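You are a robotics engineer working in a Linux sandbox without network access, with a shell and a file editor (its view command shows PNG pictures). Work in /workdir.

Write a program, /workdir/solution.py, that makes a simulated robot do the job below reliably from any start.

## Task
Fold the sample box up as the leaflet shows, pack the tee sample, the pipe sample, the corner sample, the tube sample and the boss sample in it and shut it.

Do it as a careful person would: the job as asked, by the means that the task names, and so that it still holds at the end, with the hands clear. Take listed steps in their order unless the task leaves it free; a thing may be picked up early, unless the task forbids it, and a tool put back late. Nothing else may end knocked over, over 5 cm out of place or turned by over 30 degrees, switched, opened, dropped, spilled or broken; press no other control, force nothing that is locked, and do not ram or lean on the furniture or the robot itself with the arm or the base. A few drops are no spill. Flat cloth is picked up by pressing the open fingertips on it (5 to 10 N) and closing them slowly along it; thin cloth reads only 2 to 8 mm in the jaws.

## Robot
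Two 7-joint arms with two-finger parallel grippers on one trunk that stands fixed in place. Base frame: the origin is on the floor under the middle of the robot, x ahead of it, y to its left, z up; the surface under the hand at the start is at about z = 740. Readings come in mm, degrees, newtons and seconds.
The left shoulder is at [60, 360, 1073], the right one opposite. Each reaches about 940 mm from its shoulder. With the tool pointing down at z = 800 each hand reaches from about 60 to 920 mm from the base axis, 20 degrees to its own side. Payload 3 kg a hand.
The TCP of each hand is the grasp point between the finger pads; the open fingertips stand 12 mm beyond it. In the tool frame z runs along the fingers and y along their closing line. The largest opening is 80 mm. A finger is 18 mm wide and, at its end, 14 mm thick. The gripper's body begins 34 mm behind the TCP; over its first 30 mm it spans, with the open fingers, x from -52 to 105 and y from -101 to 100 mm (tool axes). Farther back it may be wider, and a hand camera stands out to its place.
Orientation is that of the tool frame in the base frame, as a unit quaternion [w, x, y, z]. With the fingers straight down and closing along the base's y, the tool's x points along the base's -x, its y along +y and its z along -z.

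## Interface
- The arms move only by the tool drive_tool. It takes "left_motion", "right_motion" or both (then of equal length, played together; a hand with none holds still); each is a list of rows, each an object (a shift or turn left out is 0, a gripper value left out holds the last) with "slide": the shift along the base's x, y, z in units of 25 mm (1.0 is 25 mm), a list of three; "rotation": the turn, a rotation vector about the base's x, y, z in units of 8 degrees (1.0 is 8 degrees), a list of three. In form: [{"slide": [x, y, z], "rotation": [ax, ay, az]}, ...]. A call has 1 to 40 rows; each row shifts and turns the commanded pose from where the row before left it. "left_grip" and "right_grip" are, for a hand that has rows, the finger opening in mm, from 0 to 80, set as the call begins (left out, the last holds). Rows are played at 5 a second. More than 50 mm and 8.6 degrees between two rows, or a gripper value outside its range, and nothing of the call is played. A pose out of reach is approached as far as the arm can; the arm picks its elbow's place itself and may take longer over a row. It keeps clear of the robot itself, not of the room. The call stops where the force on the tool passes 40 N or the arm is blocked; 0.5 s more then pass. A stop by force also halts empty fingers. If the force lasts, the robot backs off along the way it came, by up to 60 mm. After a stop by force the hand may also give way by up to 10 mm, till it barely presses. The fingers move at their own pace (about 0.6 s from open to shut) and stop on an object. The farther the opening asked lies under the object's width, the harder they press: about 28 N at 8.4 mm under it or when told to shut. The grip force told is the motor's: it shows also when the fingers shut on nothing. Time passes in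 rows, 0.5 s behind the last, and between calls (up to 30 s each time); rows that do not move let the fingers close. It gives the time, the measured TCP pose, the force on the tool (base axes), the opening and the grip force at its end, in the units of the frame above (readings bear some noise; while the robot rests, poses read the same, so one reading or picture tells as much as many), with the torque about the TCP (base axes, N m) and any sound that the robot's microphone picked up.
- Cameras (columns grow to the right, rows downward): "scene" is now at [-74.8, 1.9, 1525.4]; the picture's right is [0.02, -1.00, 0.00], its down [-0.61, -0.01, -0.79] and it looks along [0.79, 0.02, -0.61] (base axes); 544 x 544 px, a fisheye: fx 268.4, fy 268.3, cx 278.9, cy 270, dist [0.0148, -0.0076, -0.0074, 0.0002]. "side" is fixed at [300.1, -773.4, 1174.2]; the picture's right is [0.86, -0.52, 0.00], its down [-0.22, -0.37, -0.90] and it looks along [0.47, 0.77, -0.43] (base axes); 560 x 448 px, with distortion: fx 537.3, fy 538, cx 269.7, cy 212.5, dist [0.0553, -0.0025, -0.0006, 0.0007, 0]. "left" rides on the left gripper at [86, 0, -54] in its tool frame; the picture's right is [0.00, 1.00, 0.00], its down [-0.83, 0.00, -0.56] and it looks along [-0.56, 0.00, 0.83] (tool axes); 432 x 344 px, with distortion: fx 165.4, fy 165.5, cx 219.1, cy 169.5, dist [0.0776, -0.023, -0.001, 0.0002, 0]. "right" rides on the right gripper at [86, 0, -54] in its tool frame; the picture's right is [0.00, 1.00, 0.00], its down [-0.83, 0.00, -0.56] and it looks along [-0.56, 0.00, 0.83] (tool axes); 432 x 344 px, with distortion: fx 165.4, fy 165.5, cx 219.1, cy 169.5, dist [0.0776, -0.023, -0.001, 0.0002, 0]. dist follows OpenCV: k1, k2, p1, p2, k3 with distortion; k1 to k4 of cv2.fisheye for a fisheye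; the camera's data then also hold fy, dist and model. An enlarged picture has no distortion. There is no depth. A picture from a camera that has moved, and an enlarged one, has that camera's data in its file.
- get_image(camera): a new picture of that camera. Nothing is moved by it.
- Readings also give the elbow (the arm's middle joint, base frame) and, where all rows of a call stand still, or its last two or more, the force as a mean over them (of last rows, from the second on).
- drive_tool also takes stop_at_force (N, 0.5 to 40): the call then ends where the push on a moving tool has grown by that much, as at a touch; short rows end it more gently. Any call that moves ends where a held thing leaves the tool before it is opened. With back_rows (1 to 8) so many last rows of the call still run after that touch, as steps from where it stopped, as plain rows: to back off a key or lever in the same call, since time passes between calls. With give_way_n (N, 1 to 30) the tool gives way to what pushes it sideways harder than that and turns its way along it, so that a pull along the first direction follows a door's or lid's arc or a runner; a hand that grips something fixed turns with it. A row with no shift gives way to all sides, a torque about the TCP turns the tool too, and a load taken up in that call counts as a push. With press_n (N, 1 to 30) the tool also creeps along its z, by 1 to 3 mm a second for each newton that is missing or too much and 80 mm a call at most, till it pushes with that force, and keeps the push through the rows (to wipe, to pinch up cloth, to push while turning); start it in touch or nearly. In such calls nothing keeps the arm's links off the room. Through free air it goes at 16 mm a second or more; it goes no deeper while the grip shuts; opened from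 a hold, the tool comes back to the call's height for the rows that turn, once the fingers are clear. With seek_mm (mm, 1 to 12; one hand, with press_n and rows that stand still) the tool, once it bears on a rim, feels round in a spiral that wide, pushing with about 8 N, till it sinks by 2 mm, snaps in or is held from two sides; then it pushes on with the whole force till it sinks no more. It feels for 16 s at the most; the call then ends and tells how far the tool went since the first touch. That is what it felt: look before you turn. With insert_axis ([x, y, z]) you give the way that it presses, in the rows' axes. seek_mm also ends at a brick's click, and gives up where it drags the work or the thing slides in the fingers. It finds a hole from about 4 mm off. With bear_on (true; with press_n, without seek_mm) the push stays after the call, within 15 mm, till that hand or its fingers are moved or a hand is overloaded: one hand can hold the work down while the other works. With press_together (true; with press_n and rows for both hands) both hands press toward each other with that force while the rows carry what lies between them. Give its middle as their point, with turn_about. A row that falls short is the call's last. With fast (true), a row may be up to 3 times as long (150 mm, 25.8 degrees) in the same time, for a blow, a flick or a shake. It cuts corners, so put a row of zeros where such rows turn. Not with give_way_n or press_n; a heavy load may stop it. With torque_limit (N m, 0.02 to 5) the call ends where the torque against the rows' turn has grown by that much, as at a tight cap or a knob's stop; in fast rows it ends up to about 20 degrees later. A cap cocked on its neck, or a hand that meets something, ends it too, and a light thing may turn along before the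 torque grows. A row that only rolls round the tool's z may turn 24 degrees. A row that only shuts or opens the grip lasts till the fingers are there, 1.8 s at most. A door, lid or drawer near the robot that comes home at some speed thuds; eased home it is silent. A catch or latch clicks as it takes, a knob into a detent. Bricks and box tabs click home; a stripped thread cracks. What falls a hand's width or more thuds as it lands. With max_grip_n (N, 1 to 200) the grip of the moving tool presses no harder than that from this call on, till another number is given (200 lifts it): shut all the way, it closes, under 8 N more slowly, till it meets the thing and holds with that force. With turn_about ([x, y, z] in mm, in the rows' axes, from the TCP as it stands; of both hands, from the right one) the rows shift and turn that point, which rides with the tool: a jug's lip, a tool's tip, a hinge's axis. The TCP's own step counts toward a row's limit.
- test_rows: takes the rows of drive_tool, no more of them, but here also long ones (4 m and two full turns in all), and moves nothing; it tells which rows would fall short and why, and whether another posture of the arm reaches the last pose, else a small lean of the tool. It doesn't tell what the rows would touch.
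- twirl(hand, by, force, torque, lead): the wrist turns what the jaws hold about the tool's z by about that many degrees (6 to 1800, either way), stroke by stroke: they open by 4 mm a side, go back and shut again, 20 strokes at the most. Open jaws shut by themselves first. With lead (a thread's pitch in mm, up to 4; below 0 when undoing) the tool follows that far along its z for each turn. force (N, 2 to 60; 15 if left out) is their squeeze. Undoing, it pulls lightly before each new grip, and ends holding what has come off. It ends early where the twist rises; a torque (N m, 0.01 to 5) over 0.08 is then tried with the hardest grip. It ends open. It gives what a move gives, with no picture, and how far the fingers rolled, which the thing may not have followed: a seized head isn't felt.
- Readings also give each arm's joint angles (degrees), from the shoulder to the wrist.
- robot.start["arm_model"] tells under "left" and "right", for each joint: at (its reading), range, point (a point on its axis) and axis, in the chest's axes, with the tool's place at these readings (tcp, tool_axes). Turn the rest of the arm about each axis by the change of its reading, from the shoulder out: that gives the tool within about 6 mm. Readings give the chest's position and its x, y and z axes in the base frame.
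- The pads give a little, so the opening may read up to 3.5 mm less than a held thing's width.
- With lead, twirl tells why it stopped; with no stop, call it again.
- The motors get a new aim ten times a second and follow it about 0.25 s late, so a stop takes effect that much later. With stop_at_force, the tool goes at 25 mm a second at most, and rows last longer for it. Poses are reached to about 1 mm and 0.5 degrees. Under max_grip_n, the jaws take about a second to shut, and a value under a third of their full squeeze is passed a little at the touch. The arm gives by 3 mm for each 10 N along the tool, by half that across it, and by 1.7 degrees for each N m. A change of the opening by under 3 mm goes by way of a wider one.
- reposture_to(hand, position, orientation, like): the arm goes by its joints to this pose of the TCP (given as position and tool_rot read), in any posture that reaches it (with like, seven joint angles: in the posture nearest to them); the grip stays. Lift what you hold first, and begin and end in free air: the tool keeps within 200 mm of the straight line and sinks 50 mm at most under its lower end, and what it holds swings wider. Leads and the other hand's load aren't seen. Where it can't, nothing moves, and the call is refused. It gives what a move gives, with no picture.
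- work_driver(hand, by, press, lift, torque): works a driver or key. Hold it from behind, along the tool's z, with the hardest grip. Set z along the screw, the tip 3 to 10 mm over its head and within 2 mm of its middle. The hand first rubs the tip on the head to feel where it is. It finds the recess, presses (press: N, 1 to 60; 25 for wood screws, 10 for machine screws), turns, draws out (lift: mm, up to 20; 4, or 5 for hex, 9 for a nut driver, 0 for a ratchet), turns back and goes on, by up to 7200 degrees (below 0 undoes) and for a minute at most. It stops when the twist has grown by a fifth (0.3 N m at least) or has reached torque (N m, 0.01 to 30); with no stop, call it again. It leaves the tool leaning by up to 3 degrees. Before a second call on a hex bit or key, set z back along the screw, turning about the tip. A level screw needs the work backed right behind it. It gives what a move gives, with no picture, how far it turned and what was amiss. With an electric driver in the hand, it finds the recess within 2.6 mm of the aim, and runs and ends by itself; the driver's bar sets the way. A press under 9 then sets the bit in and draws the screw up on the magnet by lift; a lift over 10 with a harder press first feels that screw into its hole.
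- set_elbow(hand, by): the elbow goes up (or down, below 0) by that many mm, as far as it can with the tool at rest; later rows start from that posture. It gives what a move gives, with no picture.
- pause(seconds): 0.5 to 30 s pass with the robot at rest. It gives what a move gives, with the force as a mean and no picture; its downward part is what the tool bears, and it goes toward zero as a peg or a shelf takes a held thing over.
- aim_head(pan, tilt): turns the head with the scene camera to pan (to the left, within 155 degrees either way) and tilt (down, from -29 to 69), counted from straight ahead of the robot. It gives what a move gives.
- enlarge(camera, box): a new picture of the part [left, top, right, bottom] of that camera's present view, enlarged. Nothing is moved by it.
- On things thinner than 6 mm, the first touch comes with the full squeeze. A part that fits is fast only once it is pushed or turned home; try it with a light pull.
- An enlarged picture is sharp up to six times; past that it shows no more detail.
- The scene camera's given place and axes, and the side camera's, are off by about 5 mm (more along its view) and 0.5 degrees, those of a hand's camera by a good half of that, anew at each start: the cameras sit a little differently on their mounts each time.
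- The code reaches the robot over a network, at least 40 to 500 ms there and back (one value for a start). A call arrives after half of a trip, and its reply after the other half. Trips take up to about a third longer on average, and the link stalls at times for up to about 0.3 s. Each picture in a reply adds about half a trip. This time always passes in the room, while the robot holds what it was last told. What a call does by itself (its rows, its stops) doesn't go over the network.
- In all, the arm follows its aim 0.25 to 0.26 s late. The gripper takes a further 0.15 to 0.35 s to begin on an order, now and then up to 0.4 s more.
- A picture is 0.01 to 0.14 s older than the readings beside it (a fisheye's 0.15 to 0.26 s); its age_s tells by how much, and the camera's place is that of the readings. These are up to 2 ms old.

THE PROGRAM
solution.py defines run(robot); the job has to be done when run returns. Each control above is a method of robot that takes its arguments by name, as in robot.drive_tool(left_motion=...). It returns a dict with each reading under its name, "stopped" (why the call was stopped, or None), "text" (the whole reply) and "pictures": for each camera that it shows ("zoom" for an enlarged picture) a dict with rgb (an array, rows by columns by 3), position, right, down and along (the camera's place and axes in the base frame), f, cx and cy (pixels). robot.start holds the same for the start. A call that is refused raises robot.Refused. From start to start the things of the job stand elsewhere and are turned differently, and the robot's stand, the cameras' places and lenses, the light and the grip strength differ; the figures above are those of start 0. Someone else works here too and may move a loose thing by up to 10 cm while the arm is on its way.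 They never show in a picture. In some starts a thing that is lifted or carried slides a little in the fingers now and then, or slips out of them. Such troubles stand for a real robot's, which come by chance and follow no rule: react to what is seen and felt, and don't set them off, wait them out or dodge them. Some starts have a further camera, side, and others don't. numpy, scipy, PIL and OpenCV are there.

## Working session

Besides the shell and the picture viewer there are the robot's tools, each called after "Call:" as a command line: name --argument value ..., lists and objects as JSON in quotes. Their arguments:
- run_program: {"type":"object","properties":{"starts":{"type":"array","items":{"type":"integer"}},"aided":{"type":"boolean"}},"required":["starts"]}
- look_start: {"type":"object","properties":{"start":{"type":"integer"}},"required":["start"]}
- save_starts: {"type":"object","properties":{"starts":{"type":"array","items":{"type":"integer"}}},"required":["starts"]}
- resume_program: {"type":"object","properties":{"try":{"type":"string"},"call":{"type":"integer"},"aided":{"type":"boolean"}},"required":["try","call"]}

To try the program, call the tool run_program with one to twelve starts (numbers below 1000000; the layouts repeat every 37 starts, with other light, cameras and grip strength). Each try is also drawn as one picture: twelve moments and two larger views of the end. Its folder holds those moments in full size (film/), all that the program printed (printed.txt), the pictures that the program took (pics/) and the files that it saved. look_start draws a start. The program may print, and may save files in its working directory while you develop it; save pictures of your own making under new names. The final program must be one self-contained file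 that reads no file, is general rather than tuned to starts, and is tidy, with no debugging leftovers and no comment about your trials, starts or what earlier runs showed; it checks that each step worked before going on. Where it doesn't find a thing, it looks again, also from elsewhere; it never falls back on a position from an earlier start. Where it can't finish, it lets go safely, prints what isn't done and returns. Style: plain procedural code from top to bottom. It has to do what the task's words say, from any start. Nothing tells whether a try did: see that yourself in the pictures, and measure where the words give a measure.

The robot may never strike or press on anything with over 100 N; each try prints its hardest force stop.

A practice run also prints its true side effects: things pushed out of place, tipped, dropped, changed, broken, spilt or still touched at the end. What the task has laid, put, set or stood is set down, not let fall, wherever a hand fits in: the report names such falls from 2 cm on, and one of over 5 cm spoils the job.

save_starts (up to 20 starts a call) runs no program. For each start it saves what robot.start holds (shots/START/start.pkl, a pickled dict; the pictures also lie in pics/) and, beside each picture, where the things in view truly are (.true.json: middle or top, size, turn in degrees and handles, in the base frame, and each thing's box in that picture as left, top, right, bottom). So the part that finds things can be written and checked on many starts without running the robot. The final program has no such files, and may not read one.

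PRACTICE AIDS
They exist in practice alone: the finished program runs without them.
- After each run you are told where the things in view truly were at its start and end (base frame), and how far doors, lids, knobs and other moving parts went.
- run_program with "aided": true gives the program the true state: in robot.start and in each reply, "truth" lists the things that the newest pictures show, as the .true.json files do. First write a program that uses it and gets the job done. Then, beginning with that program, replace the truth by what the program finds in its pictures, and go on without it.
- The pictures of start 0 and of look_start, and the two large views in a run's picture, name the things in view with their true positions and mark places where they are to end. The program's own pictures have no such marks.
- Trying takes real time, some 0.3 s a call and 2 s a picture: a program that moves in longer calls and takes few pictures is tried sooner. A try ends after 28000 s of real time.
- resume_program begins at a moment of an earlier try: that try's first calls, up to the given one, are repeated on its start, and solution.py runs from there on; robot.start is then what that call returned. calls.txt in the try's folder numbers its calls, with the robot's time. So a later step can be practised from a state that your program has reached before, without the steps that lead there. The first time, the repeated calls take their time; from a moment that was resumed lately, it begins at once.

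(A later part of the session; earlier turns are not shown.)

```bash
cd /workdir && cat src/30_samples.py src/40_motion.py src/50_look.py
```

```text
# ---------------------------------------------------------------- seeing the samples

def disc(pixels):
    return cv2.getStructuringElement(cv2.MORPH_ELLIPSE, (pixels, pixels))


def find_samples(pic, xs, ys, pose, folds):
    """The middles of sample-sized things outside the box, the plainest first, on a grid of 2 mm."""
    known = from_above(pic, np.maximum(pic['bench'], silhouette(pic, pose, folds)), xs, ys, 15)
    large = cv2.morphologyEx((known < 0.5).astype(np.uint8), cv2.MORPH_OPEN, disc(41))
    tray = [(x, y, z) for x in (-95, 95) for y in (-83, 83) for z in (0, 55 * (folds.get('front', 0) > 60))]
    outside = 1 - fill(pic['card'].shape, [project(pic, in_base(pose, tray))])
    small = from_above(pic, pic['other'] * outside, xs, ys, 15) * (1 - cv2.dilate(large, disc(5)))
    score, found = cv2.GaussianBlur(small, (0, 0), 7) * (cv2.blur(known, (61, 61)) > 0.55), []
    while score.max() > 0.45:
        i, j = np.unravel_index(score.argmax(), score.shape)
        found.append(np.array([xs[i], ys[j]]))
        cv2.circle(score, (int(j), int(i)), 24, 0, -1)
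    return found


def describe_sample(pic, point):
    """The kind, middle, heading of the long side and breadth of the sample seen straight down near a point.

    The corner's heading is such that its upright leg is on the left.
    """
    steps = np.arange(-60, 60, 0.5)
    r, g, b = from_above(pic, cv2.GaussianBlur(pic['rgb'].astype(np.float32), (0, 0), 1.2),
                         point[0] + steps, point[1] + steps, 5).transpose(2, 0, 1)
    total = r + g + b + 10
    green, card = (g - r) / total, from_above(pic, pic['card'], point[0] + steps, point[1] + steps, 5)
    card = cv2.dilate(cv2.morphologyEx(card, cv2.MORPH_OPEN, disc(35)), disc(9))
    mask = (green < 0.5 * np.median(green[green > 0.04] if (green > 0.04).any() else 0.1)) & (card < 0.5)
    mask = cv2.morphologyEx(mask.astype(np.uint8), cv2.MORPH_OPEN, disc(5))
    hulls = [cv2.convexHull(c) for c in cv2.findContours(mask, cv2.RETR_EXTERNAL, cv2.CHAIN_APPROX_NONE)[0]]
    hulls = [hull for hull in hulls if 600 < cv2.contourArea(hull) / 4 < 3400]
    if not hulls:
        raise Trouble('no sample lies there')
    hull = min(hulls, key=lambda hull: np.linalg.norm(hull.mean(axis=0) - 120))
    centre, sides, angle = cv2.minAreaRect(hull[..., ::-1].copy())
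    heading, breadth = angle + 90 * (sides[1] > sides[0]), min(sides) / 2
    inside = cv2.fillConvexPoly(np.zeros_like(mask), hull, 1) > 0
    r, g, b = (colour / np.median(colour[inside & (mask > 0)]) for colour in (r, g, b))
    stickers = {'tee': np.minimum(r, g) - b, 'corner': b - np.maximum(r, g), 'tube': g - np.maximum(r, b)}
    stickers = {kind: np.argwhere(inside & (excess > 0.15 * np.maximum(g, 1))) for kind, excess in stickers.items()}
    kind = max(stickers, key=lambda kind: len(stickers[kind]))
    if max(sides) < 1.15 * min(sides):
        kind = 'pipe' if cv2.contourArea(hull) < 0.87 * sides[0] * sides[1] else 'boss'
    elif len(stickers[kind]) < 80:
        kind = 'unknown'
    elif kind == 'corner' and (stickers[kind].mean(axis=0) - centre) @ turn((0, 1), heading) > 0:
        heading += 180
    return kind, point + np.array(centre) / 2 - 60, heading, breadth

# ---------------------------------------------------------------- moving the hands

def tool_frame(pose):
    lean = Rotation.from_rotvec([-pose[5], pose[4], 0], degrees=True)
    axes = (lean * Rotation.from_euler('z', pose[3], degrees=True)).as_matrix() @ np.diag([1.0, -1, -1])
    return np.array(pose[:3]) - 12 * axes[:, 2], axes


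def measured(hand):
    w, x, y, z = S.reply[hand + '_tool_rot']
    axes = Rotation.from_quat([x, y, z, w]).as_matrix()
    slant = np.hypot(*axes[:2, 2])
    lean = -axes[:2, 2] * np.degrees(np.arctan2(slant, -axes[2, 2])) / max(slant, 1e-9)
    ahead = Rotation.from_rotvec([lean[1], -lean[0], 0], degrees=True).apply(axes[:, 0])
    heading = wrap(np.degrees(np.arctan2(ahead[1], ahead[0])), S.aim[hand][3])
    return np.array([*(S.reply[hand + '_position'] + 12 * axes[:, 2]), heading, *lean])


def force(hand):
    return np.array(S.reply[hand + '_force'], float)


def width(hand):
    return S.reply[hand + '_gripper_width']


def rows_through(poses):
    frames = [tool_frame(pose) for pose in poses]
    return [{'slide': ((b[0] - a[0]) / 25).tolist(),
             'rotation': (Rotation.from_matrix(b[1] @ a[1].T).as_rotvec(degrees=True) / 8).tolist()}
            for a, b in zip(frames, frames[1:])]


def move(paths, mm=40.0, deg=8.0, grips=None, hold=0, may_stop=False, **options):
    """Moves hands through their lists of poses, together, at mm and deg a row, and rests for hold rows."""
    for hand in paths:
        if np.linalg.norm(force(hand)) < 2.5 and np.linalg.norm((measured(hand) - S.aim[hand])[:3]) > 2:
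            S.aim[hand] = measured(hand)
    tracks = {hand: [S.aim[hand]] for hand in paths}
    legs = max(len(path) for path in paths.values())
    for leg in range(legs):
        ways = {hand: path[min(leg, len(path) - 1)] - tracks[hand][-1] for hand, path in paths.items()}
        length = max(np.linalg.norm(way[:3]) + 0.21 * np.hypot(*way[4:]) for way in ways.values())
        count = int(np.ceil(max(0.5, length / mm, *[np.linalg.norm(way[3:]) / deg for way in ways.values()]) - 1e-6))
        shares = [k / count for k in range(1, count)]
        if leg == legs - 1 and length / count > 10:
            shares += [1 - rest / count for rest in (0.45, 0.18, 0.05)]
        for hand, way in ways.items():
            tracks[hand] += [tracks[hand][-1] + way * share for share in shares + [1]]
    rows = {hand: rows_through(track + track[-1:] * hold) for hand, track in tracks.items()}
    for first in range(0, max(map(len, rows.values())), 40):
        S.reply = S.robot.drive_tool(**{hand + '_motion': rows[hand][first:first + 40] for hand in paths},
                                     **{hand + '_grip': float(grip) for hand, grip in (grips or {}).items()},
                                     **options)
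        S.clicks += S.reply['text'].partition('heard:')[2].count('click')
        if S.reply['stopped']:
            break
    for hand in S.aim:
        off = np.linalg.norm((measured(hand) - S.aim[hand])[:3])
        if hand in paths:
            S.aim[hand] = measured(hand) if S.reply['stopped'] or 'press_n' in options else tracks[hand][-1]
        elif S.reply['stopped'] and np.linalg.norm(force(hand)) < 10 and off > 5:
            S.aim[hand] = measured(hand)
    if S.reply['stopped'] and not may_stop:
        raise Trouble(S.reply['stopped'])
    for hand in paths:
        if np.linalg.norm((measured(hand) - S.aim[hand])[:3]) > 8 + np.linalg.norm(force(hand)):
            S.aim[hand] = measured(hand)
            raise Trouble(f'the {hand} hand fell short')


def go(hand, *path, grip=None, **options):
    move({hand: path}, grips=None if grip is None else {hand: grip}, **options)


def at(x, y, z, heading, lean_x=0.0, lean_y=0.0):
    """A hand pose given in the box's frame."""
    yaw = S.frame[2]
    return np.array([*(S.frame[:2] + turn((x, y), yaw)), BENCH + z, heading + yaw, *turn((lean_x, lean_y), yaw)])


def above(pose, z):
    return np.array([*pose[:2], BENCH + z, *pose[3:]])


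def rise(hand, z=100.0, **options):
    go(hand, above(S.aim[hand], max(z, S.aim[hand][2] - BENCH)), **options)


def travel(hand, pose, z=100.0, **options):
    """Goes to a pose by way of a height that clears the box and the samples."""
    path = [above(S.aim[hand], z)] if S.aim[hand][2] < BENCH + z - 5 else []
    path += [above(pose, z)] if pose[2] < BENCH + z - 5 else []
    go(hand, *path, pose, **options)


def untwist(hand):
    """Brings the elbow back over the line from shoulder to hand, where it has wandered off."""
    joints = S.reply[hand + '_joint angles']
    if abs(joints[2]) > 35:
        sign = 1 if hand == 'right' else -1
        way = np.degrees(np.arctan2(*(S.aim[hand][:2] - SHOULDER[hand])[::-1]))
        like = [sign * way, joints[1], 0, joints[3], 0, joints[5], sign * (way + 180 - S.aim[hand][3])]
        S.reply = S.robot.reposture_to(hand=hand, position=list(S.reply[hand + '_position']),
                                       orientation=list(S.reply[hand + '_tool_rot']), like=list(map(float, like)))


def park(hand, y=None):
    """Takes a hand out of the way, to its own side of the box."""
    sign = 1 if hand == 'left' else -1
    y = S.box[1] + 330 * sign if y is None else y
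    pose = np.array([590, np.clip(y, -560, 560), BENCH + 150, 180 - 90 * sign, 0, 0])
    if np.abs(pose - S.aim[hand]).max() > 25:
        travel(hand, pose, 78)
    untwist(hand)


def pinch(hand, pose, least, most):
    """Shuts the jaws at a pose and checks that they hold something of the right thickness."""
    go(hand, pose, grip=0, hold=4)
    if width(hand) > most:
        go(hand, pose, hold=3)
    if not least < width(hand) < most:
        raise Trouble(f'the {hand} jaws read {width(hand)} mm')


def release(hand, opening):
    go(hand, S.aim[hand], grip=opening, hold=3)


def hover(hand, x, y, heading, lean_x, lean_y):
    """Brings the shut fingertips to just over the flat card."""
    along, across = turn((lean_x, lean_y), -heading)
    pose = at(x, y, 6.3 + 7 * abs(sin(along)) + 12 * abs(sin(across)), heading, lean_x, lean_y)
    travel(hand, above(pose, 90), grip=0)
    go(hand, pose, hold=1)


def bear(hand, newtons):
    """Presses the card down from hover(); the push stays till the hand moves."""
    go(hand, S.aim[hand] - [0, 0, 5, 0, 0, 0], mm=1, hold=2, may_stop=True)
    for _ in range(6):
        missing = newtons - force(hand)[2]
        if missing < 3:
            return
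        go(hand, S.aim[hand] - [0, 0, missing / 2.9, 0, 0, 0], mm=1.5, hold=2, may_stop=True)
    raise Trouble(f'the {hand} hand finds nothing to hold down')


def let_go():
    """Sets down what is carried, opens what pinches and lifts both hands clear."""
    if S.carried is not None and width('left') > 2:
        try:
            travel('left', above(S.carried, 30), 76, mm=20)
            go('left', S.carried, mm=3, stop_at_force=6, may_stop=True)
        except (Trouble, S.robot.Refused):
            pass
    S.carried = None
    for hand in sorted(S.aim, key=lambda hand: -S.aim[hand][2]):
        try:
            if 1.2 < width(hand) < 60:
                go(hand, measured(hand), grip=width(hand) + 14, hold=3, may_stop=True, max_grip_n=200)
            rise(hand, 80, mm=15, may_stop=True)
        except (Trouble, S.robot.Refused):
            pass


# ---------------------------------------------------------------- looking

def picture(camera):
    return with_colours(remounted(S.robot.get_image(camera=camera)['pictures'][camera], S.mount[camera]))


def close_up(camera, whole, points):
    """An enlarged picture of the part of a camera's view that holds these points."""
    uv = np.clip(project(whole, points), 0, whole['rgb'].shape[1::-1])
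    reply = S.robot.enlarge(camera=camera, box=[int(v) for v in (*uv.min(axis=0), *uv.max(axis=0))])
    return with_colours(remounted(reply['pictures']['zoom'], S.mount[camera]))


def overview():
    """The bench as the head sees it, with the hands out of the way."""
    side = np.array([330, 540, BENCH + 260, 90, 0, 0.0])
    for hand in S.aim:
        if S.aim[hand][2] < BENCH + 73:
            rise(hand, 78)
    move({'left': [side], 'right': [side * [1, -1, 1, 3, 1, 1]]})
    for hand in S.aim:
        untwist(hand)
    return picture('scene')


def look_from(point, heading=270.0, height=165.0):
    travel('right', np.array([*point, BENCH + height, heading, 0, 0]), hold=1)
    return picture('right')


def survey():
    """Finds the blank and the bench's edge, and where the right hand's camera sits on its mount."""
    scene = overview()
    pose = search_box(scene, S.folds, S.box[:2], np.arange(0, 360, 4))
    seen_from_head = pose = fit([scene], pose, S.folds)[0]
    edges = bench_edge(scene, np.arange(200, 700, 4.0), np.arange(-450, 250, 10.0))
    if len(edges) < 10:
        raise Trouble('the edge of the bench is not to be seen')
    S.edge = np.median(edges)
    middle = pose[:2] + turn((0, -65), pose[2])
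    pics = [look_from(middle + turn((aside, 0), heading), heading, height)
            for heading, aside, height in ((270, 90, 165), (270, -70, 165), (190, 20, 130), (125, 40, 165))]
    pose, _, error, share = fit(pics, pose, S.folds, calibrate=True)
    if share < 0.5:
        raise Trouble('the blank is not seen well')
    S.mount['right'] = S.mount['right'] + error
    head_error = np.array([*(seen_from_head - pose)[:2], 0])
    S.mount['scene'][:3] -= [head_error @ scene[axis] for axis in ('right', 'down', 'along')]
    S.box = S.frame = pose
    pic = look_from((S.edge + 70, pose[1] - 30))
    edges = bench_edge(pic, S.edge + np.arange(-40, 40, 1.0), pose[1] + np.arange(-170, 330, 4.0))
    S.edge = np.median(edges) if len(edges) > 10 else S.edge - head_error[0] + 12
    S.surveyed = True


def locate(*loose):
    """Measures the box's pose and the loose folds from two places with the right hand's camera."""
    for attempt in range(3):
        points = [S.box[:2] + turn((0, y), S.box[2]) - [0, 15] for y in (-210, 0)]
        points = sorted(np.clip(points, [400, -520], [760, 300]), key=lambda point: point[1])
        if S.aim['left'][1] < points[1][1] + 275:
            park('left', points[1][1] + 345)
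        pics = [look_from(point, height=165 + 25 * attempt) for point in points]
        pose, folds = S.box, dict(S.folds)
        for _ in range(2):
            for name in loose:
                angles = (0, 20, 40, 90) if name.endswith('ear') else range(0, 111, 10)
                folds[name] = min(angles, key=lambda angle: mismatch(pics, pose, {**folds, name: angle}))
            upright = [name for name in folds if folds[name] and name.endswith(('side', 'wing', 'flap'))]
            pose, folds, _, S.share = fit(pics, pose, folds, upright)
        if S.share > 0.5 and mismatch(pics, pose, folds, 0) < 0.04:
            S.box, S.frame, S.folds = pose, pose, folds
            return pics[1]
        S.box = search_box(overview(), S.folds, S.box[:2], S.box[2] + np.arange(-120, 121, 4))
    raise Trouble('the box does not look as it should')
```

```bash
cd /workdir && cat src/60_fold.py
```

```text
# ---------------------------------------------------------------- folding

def pushing(angle, length, depth, lean, half=9.0, lead=1.5):
    """Where fingertips stand (outward and up from a crease) to hold a panel at an angle.

    They lean outward, reach depth past the panel's edge and are 2 * half thick; lead is their give.
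    """
    along, behind = np.array([cos(angle), sin(angle)]), np.array([sin(angle), -cos(angle)])
    shaft, face = np.array([sin(lean), cos(lean)]), np.array([-cos(lean), sin(lean)])
    if angle + lean < 90:
        return length * along + 1.5 * behind - depth * shaft - (half - lead) * face
    corner = (length - depth + np.interp(angle + lean, [165, 195], [0, 14])) * along + (1.5 - lead) * behind
    return corner - half * face + behind * max(0, 2 * half * (behind @ face))


def fold_over(hand, crease, way, length, heading, last, aside=0.0, holder=None, dwell=25):
    """Folds a panel that points the given way to its last angle, far enough for the card's spring.

    With a holder still to press, the panel hangs over the bench's edge; else it is lifted a little already.
    """
    out, across = turn((1, 0), way), turn((0, 1), way)
    first, depth = (0, 22) if holder else (20, 7)

    def pose(u, z, lean):
        return at(*(crease + u * out), 1.5 + z, heading, *(lean * out + aside * across))

    def holding(angle, lead=1.5, back=0.0):
        lean = np.interp(angle, [70, 140], [18, 32])
        reach = np.interp(angle, [0, 30] if holder else [30, 60], [depth, 11])
        u, z = pushing(angle, length, reach, lean, lead=lead)
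        return pose(u + back, z, lean)

    go(hand, above(holding(first, 0, 10), 45), holding(first, 0, 10), grip=0, hold=1)
    if holder:
        bear(holder, 26)
    go(hand, holding(first, 0), *[holding(angle) for angle in range(first + 4, 91, 5)], mm=8)
    go(hand, *[holding(angle) for angle in [*range(95, last, 5), last]], mm=14, hold=dwell)
    go(hand, *[holding(angle, 0) for angle in range(last, 89, -10)], holding(80, 0, 10), pose(40, 80, 12), mm=15)


def lift_edge(name, crease, way, length, heading, aside, last):
    """Lifts a panel off the bench with the back of the right fingers, while the left hand holds the card."""
    out, across = turn((1, 0), way), turn((0, 1), way)
    low = 7 * abs(sin(aside))

    def pose(u, z):
        return at(*(crease + (u + 12.5) * out), z + low, heading, *(aside * across))

    if S.folds[name] > 25:
        bear('left', 26)
        return
    go('right', pose(length + 7, 100), pose(length + 4, 3.5), grip=0, hold=1)
    for _ in range(3):
        go('right', pose(length + 4, 3.5), hold=8, press_n=4, may_stop=True)
        if not S.reply['stopped']:
            break
    z = measured('right')[2] - BENCH - low
    S.aim['right'] = pose(length + 4, z)
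    bear('left', 29)
    go('right', pose(length - 4, z), mm=1, hold=1, press_n=4)
    S.aim['right'] = pose(length - 4, -2)
    bite = 4 + np.clip((10 - turn(force('right'), -S.frame[2]) @ out) / 2.2, 0, 4)
    arc = [pose(length * cos(a) + 1.5 * sin(a) - np.interp(a, [16, 44], [bite, 3]), length * sin(a) - 1)
           for a in (6, 13, 20, 26, 32, 38, 44, 50, 55) if a <= last]
    go('right', pose(length - bite, -2), pose(length - bite, -2), *arc, mm=10)
    go('right', pose(length + 6, 45), pose(length + 8, 70), hold=1)
    S.aim['right'] = measured('right')


def drag_to_edge():
    """Draws the flat blank toward the robot till its near side hangs over the bench's edge."""
    for _ in range(6):
        yaw = wrap(S.box[2], 0, 180)
        dx = S.edge + 111 * cos(yaw) - 14 * abs(sin(yaw)) - S.box[0]
        if dx > -7:
            return
        dy = np.clip(-200 - S.box[1], 0, -dx)
        hover('right', 0, -10, 180 - S.box[2], 0, 0)
        go('right', S.aim['right'], hold=5, press_n=12, may_stop=True)
        start = S.aim['right']
        go('right', start + [1.08 * dx, 1.08 * dy, 0, 0, 0, 0], mm=4, press_n=12, may_stop=True)
        S.box = S.box + [*(S.aim['right'] - start)[:2] * 0.9, 0]
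        rise('right', 60)
        locate()
    raise Trouble('the blank does not slide')


def carry_box(hand, grasp, goal, lift):
    start, path = S.box, []
    for share in np.linspace(0, 1, 12)[1:]:
        S.frame = start + (goal - start) * share
        path.append(at(*grasp) + [0, 0, lift * (share < 1), 0, 0, 0])
    try:
        go(hand, *path, mm=15, deg=4, hold=2)
    finally:
        yaw = measured(hand)[3] - grasp[3]
        S.box = S.frame = np.array([*(measured(hand)[:2] - turn(grasp[:2], yaw)), wrap(yaw)])
    release(hand, 30)
    rise(hand)


def settle(y):
    """Puts the box square to the bench's edge, at this y, holding it by a standing wall."""
    for _ in range(5):
        swing = wrap(-S.box[2], 60)
        goal = np.array([S.edge + 100, y, S.box[2] + swing])
        if np.all(np.abs(goal - S.box) < [7, 15, 3]):
            return
        if abs(swing) > 115:
            goal = np.array([np.clip(500, S.edge + 110, S.edge + 145), y, S.box[2] + swing / 2])
        if S.folds.get('inner', 0) > 80 and np.hypot(*(at(0, 78, 0, 0)[:2] - SHOULDER['left'])) < 750:
            park('right')
            grasp = (0, 78.5, 22, 180)
            travel('left', at(*grasp), grip=30)
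            pinch('left', at(*grasp), 6, 13)
            carry_box('left', grasp, goal, 1)
        else:
            sign = -1 if S.folds.get('near side', 0) > 60 else 1
            midway = (S.box[2] + goal[2]) / 2
            grasp = (sign * 93.5, -55, 32, wrap(90 + midway, 245, 180) - midway)
            travel('right', at(*grasp), grip=50, mm=30)
            pinch('right', at(*grasp), 1.2, 5)
            carry_box('right', grasp, goal, 8 if abs(swing) > 60 else 1)
        locate()
    raise Trouble('the box does not come to its place')


def hook_side():
    """Folds up the side that hangs over the bench's edge."""
    S.frame = np.array([*S.box[:2], wrap(S.box[2], 0, 180)])
    hover('right', 38, -25, min(360, 380 - S.frame[2]), 9, -12)
    travel('left', at(-160, 120, 120, 180, -12, 8))
    fold_over('left', np.array([-91.5, 5]), 180, 51.5, 180, 148, -8, holder='right')


def first_side():
    drag_to_edge()
    hook_side()


def second_side():
    settle(FOLD_Y)
    if S.folds['near side'] < SIDE_UP:
        hook_side()
        return
    travel('right', at(170, -60, 120, 270))
    hover('left', -38, 30, 180, -9, 12)
    lift_edge('far side', np.array([91.5, 10]), 0, 51.5, 270, -14, 55)
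    fold_over('right', np.array([91.5, -5]), 0, 51.5, 180, 148, -8)


def twist_ear(hand, name):
    """Pinches an ear and turns it in, past square, so that it springs back to square."""
    side, end = (1 if 'far' in name else -1), (1 if 'front' in name else -1)

    def pose(angle):
        way = 90 * end + side * end * angle
        return at(*(np.array([92 * side, 78.2 * end]) + turn((49, 0), way)), 34,
                  way if end > 0 else way + 270 + 90 * side)

    first = int(S.folds.get(name, 0))
    travel(hand, pose(first), grip=50, mm=30)
    pinch(hand, pose(first), 1.2, 5)
    go(hand, *[pose(angle) for angle in [*range(first + 5, 155, 5), 155]], hold=25)
    if width(hand) < 1.2:
        raise Trouble('the ear slipped')
    go(hand, *[pose(angle) for angle in [*range(145, 92, -10), 92]])
    release(hand, 30)
    S.folds[name] = 90
    rise(hand)


def ears(end):
    settle(FOLD_Y)
    worker, holder = ('right', 'left') if end == 'back' else ('left', 'right')
    if end == 'back':
        hover(holder, 0, 170, 90, 0, 8)
    else:
        hover(holder, 0, -180, 270, 0, -15)
    bear(holder, 20)
    for name in (f'far {end} ear', f'near {end} ear'):
        if S.folds.get(name, 0) < 60:
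            twist_ear(worker, name)
    rise(holder, 120)


def front_wall():
    """Raises the front wall and rolls its inner part over the ears till the tabs click in."""
    settle(FOLD_Y)

    def tipping(tilt):
        y, z = turn((35.5, 33), tilt)
        return at(92, y - 81.5, z, 270, 0, -18 - tilt)

    def raising(angle, tilt=0.0, lead=1.5, x=50.0):
        y, z = turn((163, 1.5), tilt)
        u, up = pushing(angle, 110, 14, 20, 12.5, lead)
        return at(x, y - 81.5 + u, z + up, 180, 0, 20)

    # The right hand tips the tray, so that a left finger gets under the front wall's end.
    travel('right', tipping(0) + [3, 0, 0, 0, 0, 0], grip=50, mm=30)
    pinch('right', tipping(0), 1.2, 5)
    go('right', tipping(10), mm=4, deg=2, hold=1)
    travel('left', raising(10, 10, -18), grip=0, hold=1)
    go('left', *[raising(angle, 10, 3) for angle in (10, 13, 16, 20, 25, 30)], mm=5)
    tilts = (8, 6, 4, 2, 0, 0)
    move({'left': [raising(45 - 1.5 * tilt, tilt, 3) for tilt in tilts],
          'right': [tipping(tilt) for tilt in tilts[:-1]] + [tipping(0) - [0, 0, 4, 0, 0, 0]]}, mm=8)
    go('left', *[raising(a, x=np.interp(a, [50, 80], [50, 10])) for a in range(50, 91, 5)], mm=10, hold=15)
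    go('left', *[raising(angle, 0, 0, 10) for angle in range(80, 44, -10)], raising(45, 0, -15, 10), mm=15, hold=1)
    roll_over()
    release('right', 30)
    go('right', at(92, -60, 100, 270, 0, -18))


def roll_over():
    half = 26

    def standing(angle, lead=1.5):
        u, z = pushing(angle, 107, 12, 8, 12.5 + half, lead)
        return at(0, 81.5 + u, 1.5 + z, 180, 0, 8)

    def levelling(angle):
        lean, rim = np.interp(angle, [130, 180], [8, 0]), (angle + 90) / 2
        u, z = pushing(angle, 49.2, 12, lean, 6.25)
        return at(0, 81.5 + 6.7 * cos(rim) + u + (half + 6.25) * cos(lean),
                  52.6 + 6.7 * sin(rim) + z - (half + 6.25) * sin(lean), 180, 0, lean)

    def tucking(angle):
        r = np.interp(angle, [0, 60], [36, 40])
        return at(0, 75 - r * cos(angle) - 1.5 * sin(angle) + half, 53.5 - r * sin(angle), 180)

    # One finger of the open hand takes the wall over; the other comes to stand outside it.
    go('left', standing(45, -15) + [0, 10, 0, 0, 0, 0], mm=15)
    go('left', standing(45, -15), grip=2 * half, hold=3)
    go('left', *[standing(angle) for angle in range(45, 91, 5)], mm=12)
    go('left', *[levelling(angle) for angle in range(95, 176, 5)], mm=10)
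    go('left', *[tucking(angle) for angle in range(5, 61, 5)], mm=5, hold=1)
    S.clicks = 0
    for _ in range(3):
        go('left', at(0, 78, 21, 180), at(0, 78, 23, 180), grip=0, mm=1.5, hold=4, may_stop=True, max_grip_n=200)
        if width('left') < 12:
            go('left', at(0, 78, 3, 180), mm=2, hold=3, may_stop=True, max_grip_n=10)
        squeezed = width('left')
        go('left', at(0, 78, 18, 180), grip=squeezed + 14, mm=4, hold=3, max_grip_n=200)
        if squeezed < 12 and S.clicks:
            S.folds.update(front=90, rim=79, inner=100)
            rise('left')
            return
    raise Trouble('the tabs did not click in')


def crease_flap():
    """Creases the lid's flap only lightly: its spring is what keeps the lid shut."""
    settle(PACK_Y)
    travel('right', at(0, -345, 110, 180))
    hover('left', 0, -172, 90, 0, 5)
    lift_edge('flap', np.array([0, -285.6]), 270, 42.9, 180, 0, 44)
    fold_over('right', np.array([0, -285.6]), 270, 42.9, 270, 100, dwell=10)


def crease_far_wing():
    settle(PACK_Y)
    travel('right', at(170, -260, 120, 270))
    hover('left', -38, -205, 180, -12, 0)
    lift_edge('far wing', np.array([86.8, -210]), 0, 43.2, 270, -14, 55)
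    fold_over('right', np.array([86.8, -215]), 0, 43.2, 180, 166)


def crease_near_wing():
    settle(PACK_Y)
    hover('right', 30, -205, 360, 12, 0)
    travel('left', at(-160, -100, 120, 180, -12, 0))
    fold_over('left', np.array([-86.8, -205]), 180, 43.2, 180, 162, holder='right')


def shut_lid():
    """Raises the back wall, lowers the lid with its wings inside and tucks the flap in."""
    def lifting(angle):
        y, z = turn((150, 22), angle)
        return at(86.8, -81.5 - y, 1.5 + z, 270, 0, angle - 10)

    def raising(angle, lead=2.0):
        lean = np.interp(angle, [20, 90], [25, 30])
        u, z = pushing(angle, 205.5, depth, lean, 12.5, lead)
        return at(0, -81.5 - u, 1.5 + z, 180, 0, -lean)

    def lowering(angle, r, opening=80.0):
        corner = turn((r, 1.5), 90 - angle) + [-81.5, 52.6]
        return at(0, *(corner - turn((opening / 2 + 12.5 * (angle < 60), 0), 30)), 180, 0, -30)

    def tucking(angle, flap, r, back=0.0):
        corner = turn((153, 0), 90 - angle) + turn((r, 1.5 + back), 90 - angle - flap) + [-81.5, 52.6]
        return at(0, *(corner + turn((9, 0), -30)), 90, 0, 30)

    flat = S.folds.get('back', 0) < 30
    depth = 16 if flat else 34
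    if flat:
        settle(PACK_Y)
        travel('right', above(lifting(0), 100), grip=44)
        travel('left', at(0, 78.5, 22, 180), grip=30)
        pinch('left', at(0, 78.5, 22, 180), 6, 13)
        go('right', lifting(0), mm=20)
        pinch('right', lifting(0), 1.2, 5)
        S.folds['back'] = 10
        go('right', *[lifting(angle) for angle in range(5, 46, 5)], mm=15, hold=10)
        go('right', *[lifting(angle) for angle in range(40, 19, -5)], mm=15)
        release('right', 44)
        rise('right', 170)
    travel('right', raising(10, -22), 160, grip=0, hold=1)
    S.folds.update(back=50, lid=30)
    go('right', *[raising(angle) for angle in range(10, 91, 5)], mm=20)
    if flat:
        release('left', 30)
    travel('left', at(0, 260, 130, 90, 0, 30), 80, grip=0 if not flat else None)
    go('right', *[lowering(angle, 154 - depth, 0) for angle in range(5, 41, 5)], mm=20)

    # The right hand opens: one finger presses the lid, the other backs the back wall.
    go('right', lowering(40, 154 - depth), grip=80, mm=20)
    go('right', *[lowering(*place) for place in ((45, 120), (50, 100), (55, 85), (59, 80), (62, 68), (68, 68))],
       mm=10, hold=1)
    go('left', tucking(68, 45, 30, 25), grip=0)
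    go('left', *[tucking(68, flap, 30) for flap in (45, 60, 70, 80, 90, 100, 108)], mm=4, hold=1)
    stages = ((70, 105, 30), (72, 103, 28), (74, 101, 26), (77, 98, 22))
    move({'left': [tucking(*stage) for stage in stages], 'right': [lowering(stage[0], 68) for stage in stages]},
         mm=3, hold=1)
    go('left', tucking(77, 98, 22, 20), at(0, 260, 130, 90, 0, 30), mm=20)
    go('right', *[lowering(angle, 68) for angle in (80, 85, 90.5)], mm=2, hold=10)
    go('right', S.aim['right'] + [0, -4, 12, 0, 0, 0], mm=3)
    rise('right', 200)
```

```bash
cd /workdir && cat src/70_pack.py src/90_main.py; cat dev/spy.py dev/d1.py mk2.sh brief.sh
```

```text
# ---------------------------------------------------------------- handling the samples

def from_shoulder(point):
    """How far a point is from the left shoulder, and in which direction."""
    dx, dy = point[:2] - SHOULDER['left']
    return np.hypot(dx, dy), np.degrees(np.arctan2(dy, dx))


def scan():
    """Finds the samples that lie outside the box, and how much room there is at each point of the bench."""
    xs, ys = np.arange(S.edge - 70, 1060, 2.0), np.arange(-320, 640, 2.0)
    pic = close_up('scene', overview(), [(x, y, BENCH) for x in xs[::40] for y in ys[::40]])
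    found = [point for point in find_samples(pic, xs, ys, S.box, S.folds)
             if point[0] > S.edge and from_shoulder(point)[0] < 900]
    S.loose = sorted(found[:len(SAMPLES) - len(S.packed)], key=lambda point: -from_shoulder(point)[0])
    free = cv2.morphologyEx((from_above(pic, pic['bench'], xs, ys) > 0.5).astype(np.uint8), cv2.MORPH_CLOSE, disc(3))
    S.room = *np.meshgrid(xs, ys, indexing='ij'), 2 * cv2.distanceTransform(free, cv2.DIST_L2, 5)


def in_the_way(x, y):
    """Whether a sample there would meet the blank or the hands that fold it, or be too far to turn to."""
    u, v = turn((x - S.box[0], y - S.box[1]), -S.box[2])
    by_blank = (np.abs(u) < 195) & (v > -380) & (v < 245)
    return by_blank | (x < S.edge + 300) & (y < FOLD_Y + 365) | (np.hypot(x - 60, y - 360) > REACH)


def inspect(point):
    """Looks straight down on the sample near a point with the left hand's camera."""
    for _ in range(3):
        way = from_shoulder(point)[1]
        pose = np.array([0, 0, 0, way + 30, *turn((-20, 0), way)])
        tcp, axes = tool_frame(pose)
        pose[:3] = [*point, BENCH + 175] - tcp - axes @ [86, 0, -54]
        travel('left', pose, 85, hold=1)
        pic = close_up('left', picture('left'), [(*(point + turn((85, 0), a)), BENCH) for a in range(0, 360, 30)])
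        kind, middle, heading, breadth = describe_sample(pic, point)
        if np.linalg.norm(middle - point) < 14:
            return kind, middle, heading, breadth
        point = middle
    raise Trouble('the sample is not seen well')


def pick_up(point):
    """Takes the sample near a point in the left hand and gives its kind and its middle from the fingers."""
    kind, middle, heading, breadth = inspect(point)
    distance, way = from_shoulder(middle)
    place = middle + turn((0, 12 * (kind == 'corner')), heading)
    opening, least, most = SAMPLES[kind][:3] if kind in SAMPLES else (min(80, breadth + 20), 2, 60)
    if kind == 'pipe':
        others = [other - middle for other in S.loose if np.linalg.norm(other - middle) > 30] + [turn((200, 0), 90)]
        heading = np.degrees(np.arctan2(*min(others, key=np.linalg.norm)[::-1]))
    if distance > REACH:
        heading = way + np.clip(wrap(heading - way, 0, 90), -15, 15) * (kind != 'pipe')
        lean = turn((-np.interp(distance, [REACH, 830, 875], [8, 25, 42]), 0), heading)
        pose, opening, least, most = np.array([*place, BENCH + 17, heading, *lean]), 76, 2, 60
    else:
        heading = wrap(heading, way + 90, 90 if kind == 'boss' else 180)
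        pose = np.array([*place, BENCH + (12 if kind in SAMPLES else 8), heading, 0, 0])
    travel('left', above(pose, 44), 85, grip=opening)
    go('left', pose, mm=5, hold=1, stop_at_force=8)
    pinch('left', pose, least, most)
    S.carried = pose
    go('left', above(pose, pose[2] - BENCH + 38), mm=12, hold=1)
    return kind, turn(middle - place, -heading)


def set_down(pose, height):
    """Carries the sample to a pose, lowers it till it stands and lets go of it."""
    held = width('left')
    go('left', above(S.aim['left'], height), above(pose, height), mm=25)
    S.carried = pose
    go('left', above(pose, max(pose[2] - BENCH + 8, height - 34)), mm=12)
    go('left', pose + [0, 0, 4, 0, 0, 0], mm=5, stop_at_force=5, may_stop=True)
    if not S.reply['stopped']:
        go('left', pose - [0, 0, 1, 0, 0, 0], mm=1.2, hold=1, stop_at_force=3, may_stop=True)
    S.carried = None
    kept = width('left') > 2
    release('left', min(80, max(held, width('left')) + 10))
    rise('left', 90, mm=20)
    if not kept:
        raise Trouble('the sample slipped')


def room_made():
    scan()
    if len(S.loose) + len(S.packed) < len(SAMPLES) and not S.searched:
        S.searched = True
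        raise Trouble('a sample is not to be seen')
    return not any(in_the_way(*point) for point in S.loose)


def move_aside(point=None):
    """Stands a sample where it is in easy reach and clear of the folding."""
    if point is None:
        point = next(point for point in S.loose if in_the_way(*point))
    x, y, room = S.room
    distance = np.hypot(x - 60, y - 360)
    leaning = from_shoulder(point)[0] > REACH + 40
    allowed = ~(in_the_way(x, y) | in_the_way(x - 18, y - 18)) & (distance < REACH - 25) & (x > S.edge + 45)
    cost = 30 * np.maximum(0, 58 + 30 * leaning - room) + y + 0.3 * np.abs(distance - 500 - 240 * leaning)
    best = np.where(allowed, cost, np.inf).argmin()
    _, offset = pick_up(point)
    spot, pose = np.array([x.flat[best], y.flat[best]]), S.carried
    swing = from_shoulder(spot)[1] - from_shoulder(pose)[1] if pose[4:].any() else wrap(90 - pose[3], 0, 360)
    pose = np.array([*(spot - turn(offset, pose[3] + swing)), pose[2], pose[3] + swing, *turn(pose[4:], swing)])
    set_down(pose, pose[2] - BENCH + 38)


def look_inside():
    """Where steel is seen in the box, on a grid of 1 mm in the box's frame."""
    pic = locate()
    x, y = np.meshgrid(np.arange(-88, 89.0), np.arange(-76, 72.0), indexing='ij')
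    uv = project(pic, in_base(S.box, np.column_stack([x.ravel(), y.ravel(), np.full(x.size, 18)])))
    taken = binary_fill_holes(sample_at(pic['card'], uv).reshape(x.shape) < 0.5).astype(np.float32)
    return x, y, cv2.morphologyEx(taken, cv2.MORPH_OPEN, disc(7))


def all_packed():
    S.inside = look_inside()
    area = S.inside[2].sum()
    if S.packing is not None and area > S.area + 600:
        S.packed.append(S.packing)
    S.packing, S.area = None, area
    return len(S.packed) == len(SAMPLES)


def pack_sample():
    settle(PACK_Y)
    scan()
    if not S.loose:
        raise Trouble('a sample is not to be seen')
    point = S.loose[-1 - S.put_off % len(S.loose)]
    if from_shoulder(point)[0] > REACH - 5:
        move_aside(point)
        return
    kind, offset = pick_up(point)
    if kind not in SAMPLES or kind in S.packed:
        kind = next(kind for kind in SAMPLES if kind not in S.packed)
    slot, (half_x, half_y) = SAMPLES[kind][3:]
    x, y, taken = S.inside
    overlap = cv2.boxFilter(cv2.erode(taken, disc(9)), -1, (2 * half_y, 2 * half_x), normalize=False)
    shift = -turn(offset, 90)
    fits = (np.abs(x + shift[0]) < 57 - width('left') / 2) & (np.abs(x) < 66) & (np.abs(y + 2) < 48)
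    best = np.where(fits, overlap + np.hypot(x + shift[0] - slot[0], y - slot[1]), np.inf).argmin()
    S.packing = kind
    set_down(at(x.flat[best] + shift[0], y.flat[best], S.carried[2] - BENCH + CARD, 90), 76)


# ---------------------------------------------------------------- the job

def until(done, act, what, tries=4):
    """Acts till a look shows the step done; after a mishap the hands let go and it looks again."""
    for attempt in range(tries + 1):
        try:
            if done():
                return
            if attempt < tries:
                act()
        except (Trouble, S.robot.Refused) as mishap:
            print(f'{what}: {mishap}')
            let_go()
    raise Trouble(what)


def folded(least, *names):
    """Whether a new look shows these panels folded that far."""
    locate(*names)
    return min(S.folds[name] for name in names) >= least


def one_side_up():
    folded(0, 'near side', 'far side')
    return max(S.folds['near side'], S.folds['far side']) >= SIDE_UP


def front_locked():
    locate()
    return S.folds.get('inner', 0) > 80


def lid_shut():
    """Whether the head sees the lid lying level on the box, with the flap inside."""
    if not S.folds.get('back'):
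        return False
    scene = overview()
    pic = close_up('scene', scene, in_base(S.box, [(x, y, z) for x in (-150, 150) for y in (-340, 160)
                                                   for z in (0, 200)]))
    shut = {**S.folds, 'back': 90, 'lid': 90, 'flap': 90}
    guesses = [shut] + [{**S.folds, 'back': back, 'lid': lid} for back in range(0, 81, 10) for lid in range(0, 81, 10)]
    folds = min(guesses, key=lambda folds: mismatch([pic], S.box, folds))
    pose, folds, _, share = fit([pic], S.box, folds, ('back', 'lid'))
    S.folds.update(back=max(1, folds['back']), lid=folds['lid'])
    return share > 0.5 and folds['back'] > 82 and folds['back'] + folds['lid'] > 176


def run(robot):
    S.robot, S.reply = robot, robot.start
    S.aim = {'left': [0, 0, 0, 110], 'right': [0, 0, 0, 240]}
    S.aim = {hand: measured(hand) for hand in S.aim}
    S.mount = {camera: np.zeros(6) for camera in ('scene', 'left', 'right')}
    S.box, S.folds, S.clicks, S.surveyed = np.array([600.0, 0, 0]), {}, 0, False
    S.carried, S.packing, S.packed, S.searched, S.put_off = None, None, [], False, 0
    S.reply = robot.aim_head(pan=0, tilt=48)
    try:
        until(lambda: S.surveyed, survey, 'finding the blank')
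        until(room_made, move_aside, 'making room', 14)
        until(one_side_up, first_side, 'folding the first side up')
        until(lambda: folded(SIDE_UP, 'near side', 'far side'), second_side, 'folding the second side up', 6)
        until(lambda: folded(60, 'near back ear', 'far back ear'), lambda: ears('back'), 'turning the back ears in')
        until(lambda: folded(60, 'near front ear', 'far front ear'), lambda: ears('front'), 'turning the front ears in')
        until(front_locked, front_wall, 'locking the front wall')
        until(all_packed, pack_sample, 'packing the samples', 14)
        until(lambda: folded(42, 'flap'), crease_flap, 'creasing the flap', 6)
        until(lambda: folded(WING_UP, 'far wing'), crease_far_wing, 'creasing the far wing', 6)
        until(lambda: folded(WING_UP, 'near wing'), crease_near_wing, 'creasing the near wing')
        until(lid_shut, shut_lid, 'shutting the lid')
        print('The box is folded, packed and shut.')
    except Trouble as step:
        let_go()
        print(f'Not done: {step}, and the steps after it.')


# ======================= dev wrapper =======================
import pickle, traceback, time as _time
from PIL import Image
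np.set_printoptions(precision=1, suppress=True, linewidth=200)
_log = []
D = SimpleNamespace(calls=0, T={}, n=0, t=0, q3={})
def print(*a):
    _log.append(' '.join(str(x) for x in a))
    open('log.txt', 'w').write('\n'.join(_log) + '\n')
def things(r):
    t = r.get('truth') or []
    return t.get('things', t) if isinstance(t, dict) else t
class Spy:
    def __init__(s, r): s.r = r; s.start = r.start; s.Refused = r.Refused; s.note(r.start)
    def note(s, r):
        D.last = {x['name'].replace('sample box ', ''): x for x in things(r)}
        D.T.update(D.last)
    def __getattr__(s, k):
        def f(**kw):
            D.calls += 1
            r = getattr(s.r, k)(**kw)
            D.t = r.get('t', D.t)
            if things(r): s.note(r)
            if k in ('get_image', 'enlarge'):
                name = 'zoom' if k == 'enlarge' else kw['camera']
                pic = dict(r['pictures'][name])
                cv2.imwrite(f"p{D.calls:04d}_{kw['camera']}{'z' * (name == 'zoom')}.png", pic.pop('rgb')[..., ::-1])
                pickle.dump(dict(pic=pic, truth=D.last, state=state()), open(f"p{D.calls:04d}_{kw['camera']}{'z' * (name == 'zoom')}.pkl", 'wb'))
            elif k != 'test_rows':
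                extra = [l for l in r['text'].split('\n') if not l.startswith(('t:', 'left_', 'right_', 'chest', 'head', 'stops so')) and 'joints allow' not in l and 'stopped: None' not in l]
                q = {h: r.get(h + '_joint angles') for h in ('left', 'right')}
                for h in q:
                    if q[h] is not None and (k == 'reposture_to' and h == kw['hand'] or abs(q[h][2]) > 70 and abs(q[h][2] - D.q3.get(h, 0)) > 25): D.q3[h] = q[h][2]; extra.append(f'{k} {h} {np.round(q[h])}')
                extra = [l for l in extra if l and 'by as much as was asked' not in l]
                if extra: print(f'   [{D.calls}]', ' | '.join(extra)[:260])
            return r
        return f
def state():
    return {k: v for k, v in vars(S).items() if k not in ('robot', 'reply')}
def true_box():
    b = D.T.get('sample box')
    return None if b is None else np.array([*b['centre'][:2], wrap(b['yaw'] - 180)])
def true_folds():
    return ' '.join(f"{''.join(w[0] for w in k.split())}={x['now']:.0f}" for k, x in sorted(D.last.items()) if abs(x.get('now', 0)) > 1)
def believed():
    return ' '.join(f"{''.join(w[0] for w in k.split())}={v:.0f}" for k, v in S.folds.items() if v > 1)
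def traced(name, after=None, mark=False):
    f = globals()[name]
    def g(*a, **kw):
        if mark:
            pickle.dump(dict(calls=D.calls, state=state()), open(f'at_{D.calls:04d}_{name}.pkl', 'wb'))
            print(f'## {name}{a if a and not isinstance(a[0], dict) else ""} call {D.calls} t={D.t:.0f}')
        try:
            r = f(*a, **kw)
        except Exception as e:
            if mark or after: print(f'   !! {name} [{D.calls}]: {type(e).__name__} {str(e)[:150]}')
            raise
        if after: after(r, *a, **kw)
        return r
    g.__name__ = name
    globals()[name] = g
ALIAS = {'near': 'right', 'far': 'left'}
def true_fold(name):
    if name == 'base': return 0
    w = name.split()
    key = {'front': 'front wall', 'rim': 'wall top', 'inner': 'inner wall', 'back': 'back wall', 'lid': 'lid', 'flap': 'lid flap'}.get(name) or ' '.join([ALIAS[w[0]], *w[1:]]).replace('wing', 'lid wing')
    return D.T.get(key, {}).get('now', float('nan'))
def after_locate(r, *a, **kw):
    t = true_box()
    err = '' if t is None else np.array([*(S.box - t)[:2], wrap(S.box[2] - t[2])])
    folds = ' '.join(f"{''.join(w[0] for w in k.split())}={S.folds.get(k, 0):.0f}/{true_fold(k):.0f}" for k in PANELS if k in a or abs(S.folds.get(k, 0) - true_fold(k)) > 9)
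    print(f"   [{D.calls}] box {S.box.round()} err {err} {getattr(S, 'share', 0):.2f} {folds}")
_run, _until = run, until
def after_scan(r):
    T = {k[:-7]: np.array(v['centre'][:2]) for k, v in D.last.items() if k.endswith(' sample')}
    near = [min(T, key=lambda k: np.linalg.norm(T[k] - p)) for p in S.loose] if T else []
    print(f'   [{D.calls}] scan', ' '.join(f'{k}{p.round()}e{np.linalg.norm(T[k] - p):.0f}' for k, p in zip(near, S.loose)), len(S.loose))
def after_inspect(r, p):
    T = {k[:-7]: v for k, v in D.last.items() if k.endswith(' sample')}
    if not T: return print(f'   [{D.calls}] inspect', r)
    k = min(T, key=lambda k: np.linalg.norm(T[k]['centre'][:2] - r[1]))
    print(f"   [{D.calls}] inspect {r[0]} is {k} err {r[1] - T[k]['centre'][:2]} {wrap(r[2] - T[k]['yaw'], 0, {'corner': 360, 'boss': 90, 'pipe': 1e-3}.get(k, 180)):.0f} tilt {T[k].get('tilt')}")
traced('locate', after_locate); traced('scan', after_scan); traced('inspect', after_inspect)
traced('survey', lambda r: (after_locate(r), print('   edge', S.edge, S.mount)))
traced('all_packed', lambda r: print(f'   [{D.calls}] packed {S.packed} area {S.area:.0f}'))
traced('lid_shut', lambda r: print(f'   [{D.calls}] shut {r} {believed()} || {true_folds()}'))
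def until(done, act, what, tries=4):
    global RESUME
    if RESUME:
        if RESUME['what'] != what: return
        vars(S).update(RESUME['state']); D.calls += RESUME['calls']; RESUME = None
    pickle.dump(dict(what=what, calls=D.calls, state={k: v for k, v in state().items() if k not in ('room', 'inside')}), open(f'at_{D.calls:04d}.pkl', 'wb'))
    print(f'## {what} call {D.calls} t={D.t:.0f}')
    if what == STOP: raise Trouble('dev stop')
    _until(done, act, what, tries)
def run(robot):
    spy = Spy(robot)
    if RESUME: spy.aim_head = lambda **kw: robot.start
    try: _run(spy)
    except Exception: print(traceback.format_exc()[-900:])
    print(f't={D.t:.0f}')
    spy.get_image(camera='left')
STOP = None; RESUME = None
#!/bin/bash
# mk2.sh                       -> final solution.py
# mk2.sh dev/x.py [at_N.pkl]   -> with the dev wrapper (and resume state); env STOP="step name"
cd /workdir
if [ -z "$1" ]; then cat src/*.py > solution.py; else cat src/*.py dev/spy.py $1 > solution.py; fi
if [ -n "$2" ]; then python3 -c "
import pickle
b=open('$2','rb').read(); open('solution.py','a').write('RESUME = pickle.loads('+repr(b)+')\n'); print('resume at call',pickle.loads(b)['calls'])"; fi
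if [ -n "$STOP" ]; then echo "STOP = '$STOP'" >> solution.py; fi
python3 -m py_compile solution.py && wc -l solution.py
python3 -m pyflakes solution.py 2>/dev/null | head
#!/bin/bash
# brief.sh RUN [start] : compact logs (steps with retries, troubles, odd events)
for d in /workdir/runs/$1_start${2:-*}; do echo "=== $(basename $d)"; python3 - $d/log.txt <<'PY'
import sys,re
L=open(sys.argv[1]).read().split('\n'); out=[]
for l in L:
    if l.startswith('##'): out.append('\n'+re.sub(r'## (\w+) (the )?(.*) call (\d+) t=(\d+)',r'\3@\4:',l))
    elif ' box [' in l:
        m=re.search(r'err \[(.*)\] (\S+) ?(.*)',l)
        if not m: out.append(' '+l.split('err')[1].strip()); continue
        e=[abs(float(x)) for x in m[1].split()]
        s=(f' E[{m[1]}]' if max(e[:2])>3 or e[2]>1.3 else '')+(f' s{m[2]}' if 0<float(m[2])<.7 else '')+(' '+m[3] if m[3] else '')
        if s and (not out or out[-1]!=s+';'): out.append(s+';')
    elif 'scan' in l or 'edge' in l[:8] or '!!' in l: pass
    elif 'inspect' in l:
        w=l.split()
        if len(w)>4 and w[3]=='is' and (w[2]!=w[4] or w[-1]!='0'): out.append(' '+l.strip())
    elif '] packed' in l: out.append(' A'+l.split()[-1])
    elif 'reposture_to' in l: out.append(' ut')
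    elif l.strip(): out.append(' <'+re.sub(r'out of reach, approached as far as the arm can: row \d+ |\(1 is at the shoulder\)','',l.strip())[:170]+'>')
print(''.join(out).replace('\n',' | '))
PY
done
```

```bash
cd /workdir && ./brief.sh 047 27; sed -n '/shutting/,$p' runs/047_start27/log.txt | cut -c1-400; ls runs/047_start27 | head -20; ls runs/047_start27/film; ls runs/047_start27/*.png | tail
```

```text
=== 047_start27
 | blank@1: ut | room@14: ut ut ut | first side up@93: ns=0/0 fs=0/0; ut ns=0/0 fs=81/82; | second side up@123: ns=0/0 fs=81/82; ns=81/82 fs=82/81; | back ears in@161: nbe=0/-1 fbe=0/-1; nbe=90/91 fbe=90/90; | front ears in@190: nfe=0/-1 ffe=0/-0; nfe=90/91 ffe=90/90; | front wall@218: <[237] heard: click, click> | samples@246: A0 ut A1485 <[296] stopped in row 5 (left hand): the held thing left the tool; the commanded pose is now the measured one> <packing the samples: stopped in row 5 (left hand): the held thing left the tool; the commanded pose is now the measured one> A1497 ut A3358 ut A5131 A6857 ut A6805 A8048 | flap@422: f=0/0; f=54/55; | far wing@447: fw=0/0; fw=99/98; | near wing@473: nw=0/0; nw=90/91; | lid@492: <[492] shut False ns=88 fs=90 nbe=90 fbe=90 nfe=90 ffe=90 f=90 r=79 i=100 f=54 fw=99 nw=90 || fw=90 iw=100 lbe=90 lfe=90 ls=90 rbe=90 rfe=90 rs=89 wt=79> ut <[519] shut False ns=88 fs=90 nbe=90 fbe=90 nfe=90 ffe=90 f=90 r=79 i=100 f=54 fw=99 nw=90 b=2 ||> <[543] drive_tool left [-150.   69.  121.  158.  -54.   82.  -80.]> ut <[546] shut False ns=88 fs=90 nbe=90 fbe=90 nfe=90 ffe=90 f=90 r=79 i=100 f=54 fw=99 nw=90 b=3 l=1 ||> <[570] drive_tool left [-152.   66.  122.  158.  -52.   79.  -81.]> ut ut <[574] shut False ns=88 fs=90 nbe=90 fbe=90 nfe=90 ffe=90 f=90 r=79 i=100 f=54 fw=99 nw=90 b=2 ||> <[598] drive_tool left [-152.   67.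  122.  158.  -52.   80.  -82.]> ut <[601] shut False ns=88 fs=90 nbe=90 fbe=90 nfe=90 ffe=90 f=90 r=79 i=100 f=54 fw=99 nw=90 b=4 l=1 ||> <Not done: shutting the lid, and the steps after it.> <t=1365>
## shutting the lid call 492 t=1048
   [492] shut False ns=88 fs=90 nbe=90 fbe=90 nfe=90 ffe=90 f=90 r=79 i=100 f=54 fw=99 nw=90 || fw=90 iw=100 lbe=90 lfe=90 ls=90 rbe=90 rfe=90 rs=89 wt=79
   [517] reposture_to left [ -27.  -37.   -7.  162.   -5.   55. -120.]
   [519] shut False ns=88 fs=90 nbe=90 fbe=90 nfe=90 ffe=90 f=90 r=79 i=100 f=54 fw=99 nw=90 b=2 || 
   [543] drive_tool left [-150.   69.  121.  158.  -54.   82.  -80.]
   [544] reposture_to left [ -33.  -37.   -1.  162.   -1.   54. -123.]
   [546] shut False ns=88 fs=90 nbe=90 fbe=90 nfe=90 ffe=90 f=90 r=79 i=100 f=54 fw=99 nw=90 b=3 l=1 || 
   [570] drive_tool left [-152.   66.  122.  158.  -52.   79.  -81.]
   [571] reposture_to left [ -33.  -37.   -1.  162.   -0.   55. -123.]
   [572] reposture_to right [ -27.  -37.   -7.  162.   -5.   55. -120.]
   [574] shut False ns=88 fs=90 nbe=90 fbe=90 nfe=90 ffe=90 f=90 r=79 i=100 f=54 fw=99 nw=90 b=2 || 
   [598] drive_tool left [-152.   67.  122.  158.  -52.   80.  -82.]
   [599] reposture_to left [ -32.  -37.   -2.  162.   -1.   54. -124.]
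   [601] shut False ns=88 fs=90 nbe=90 fbe=90 nfe=90 ffe=90 f=90 r=79 i=100 f=54 fw=99 nw=90 b=4 l=1 || 
Not done: shutting the lid, and the steps after it.
t=1365
at_0001.pkl
at_0014.pkl
at_0093.pkl
at_0123.pkl
at_0161.pkl
at_0190.pkl
at_0218.pkl
at_0246.pkl
at_0422.pkl
at_0447.pkl
at_0473.pkl
at_0492.pkl
calls.txt
film
film.png
log.txt
p0004_scene.pkl
p0004_scene.png
p0006_right.pkl
p0006_right.png
00_0s.png
01_42s.png
02_103s.png
03_164s.png
04_273s.png
05_434s.png
06_630s.png
07_741s.png
08_829s.png
09_1025s.png
10_1284s.png
11_1366s.png
runs/047_start27/p0492_right.png
runs/047_start27/p0518_scene.png
runs/047_start27/p0519_scenez.png
runs/047_start27/p0545_scene.png
runs/047_start27/p0546_scenez.png
runs/047_start27/p0573_scene.png
runs/047_start27/p0574_scenez.png
runs/047_start27/p0600_scene.png
runs/047_start27/p0601_scenez.png
runs/047_start27/p0604_left.png
```

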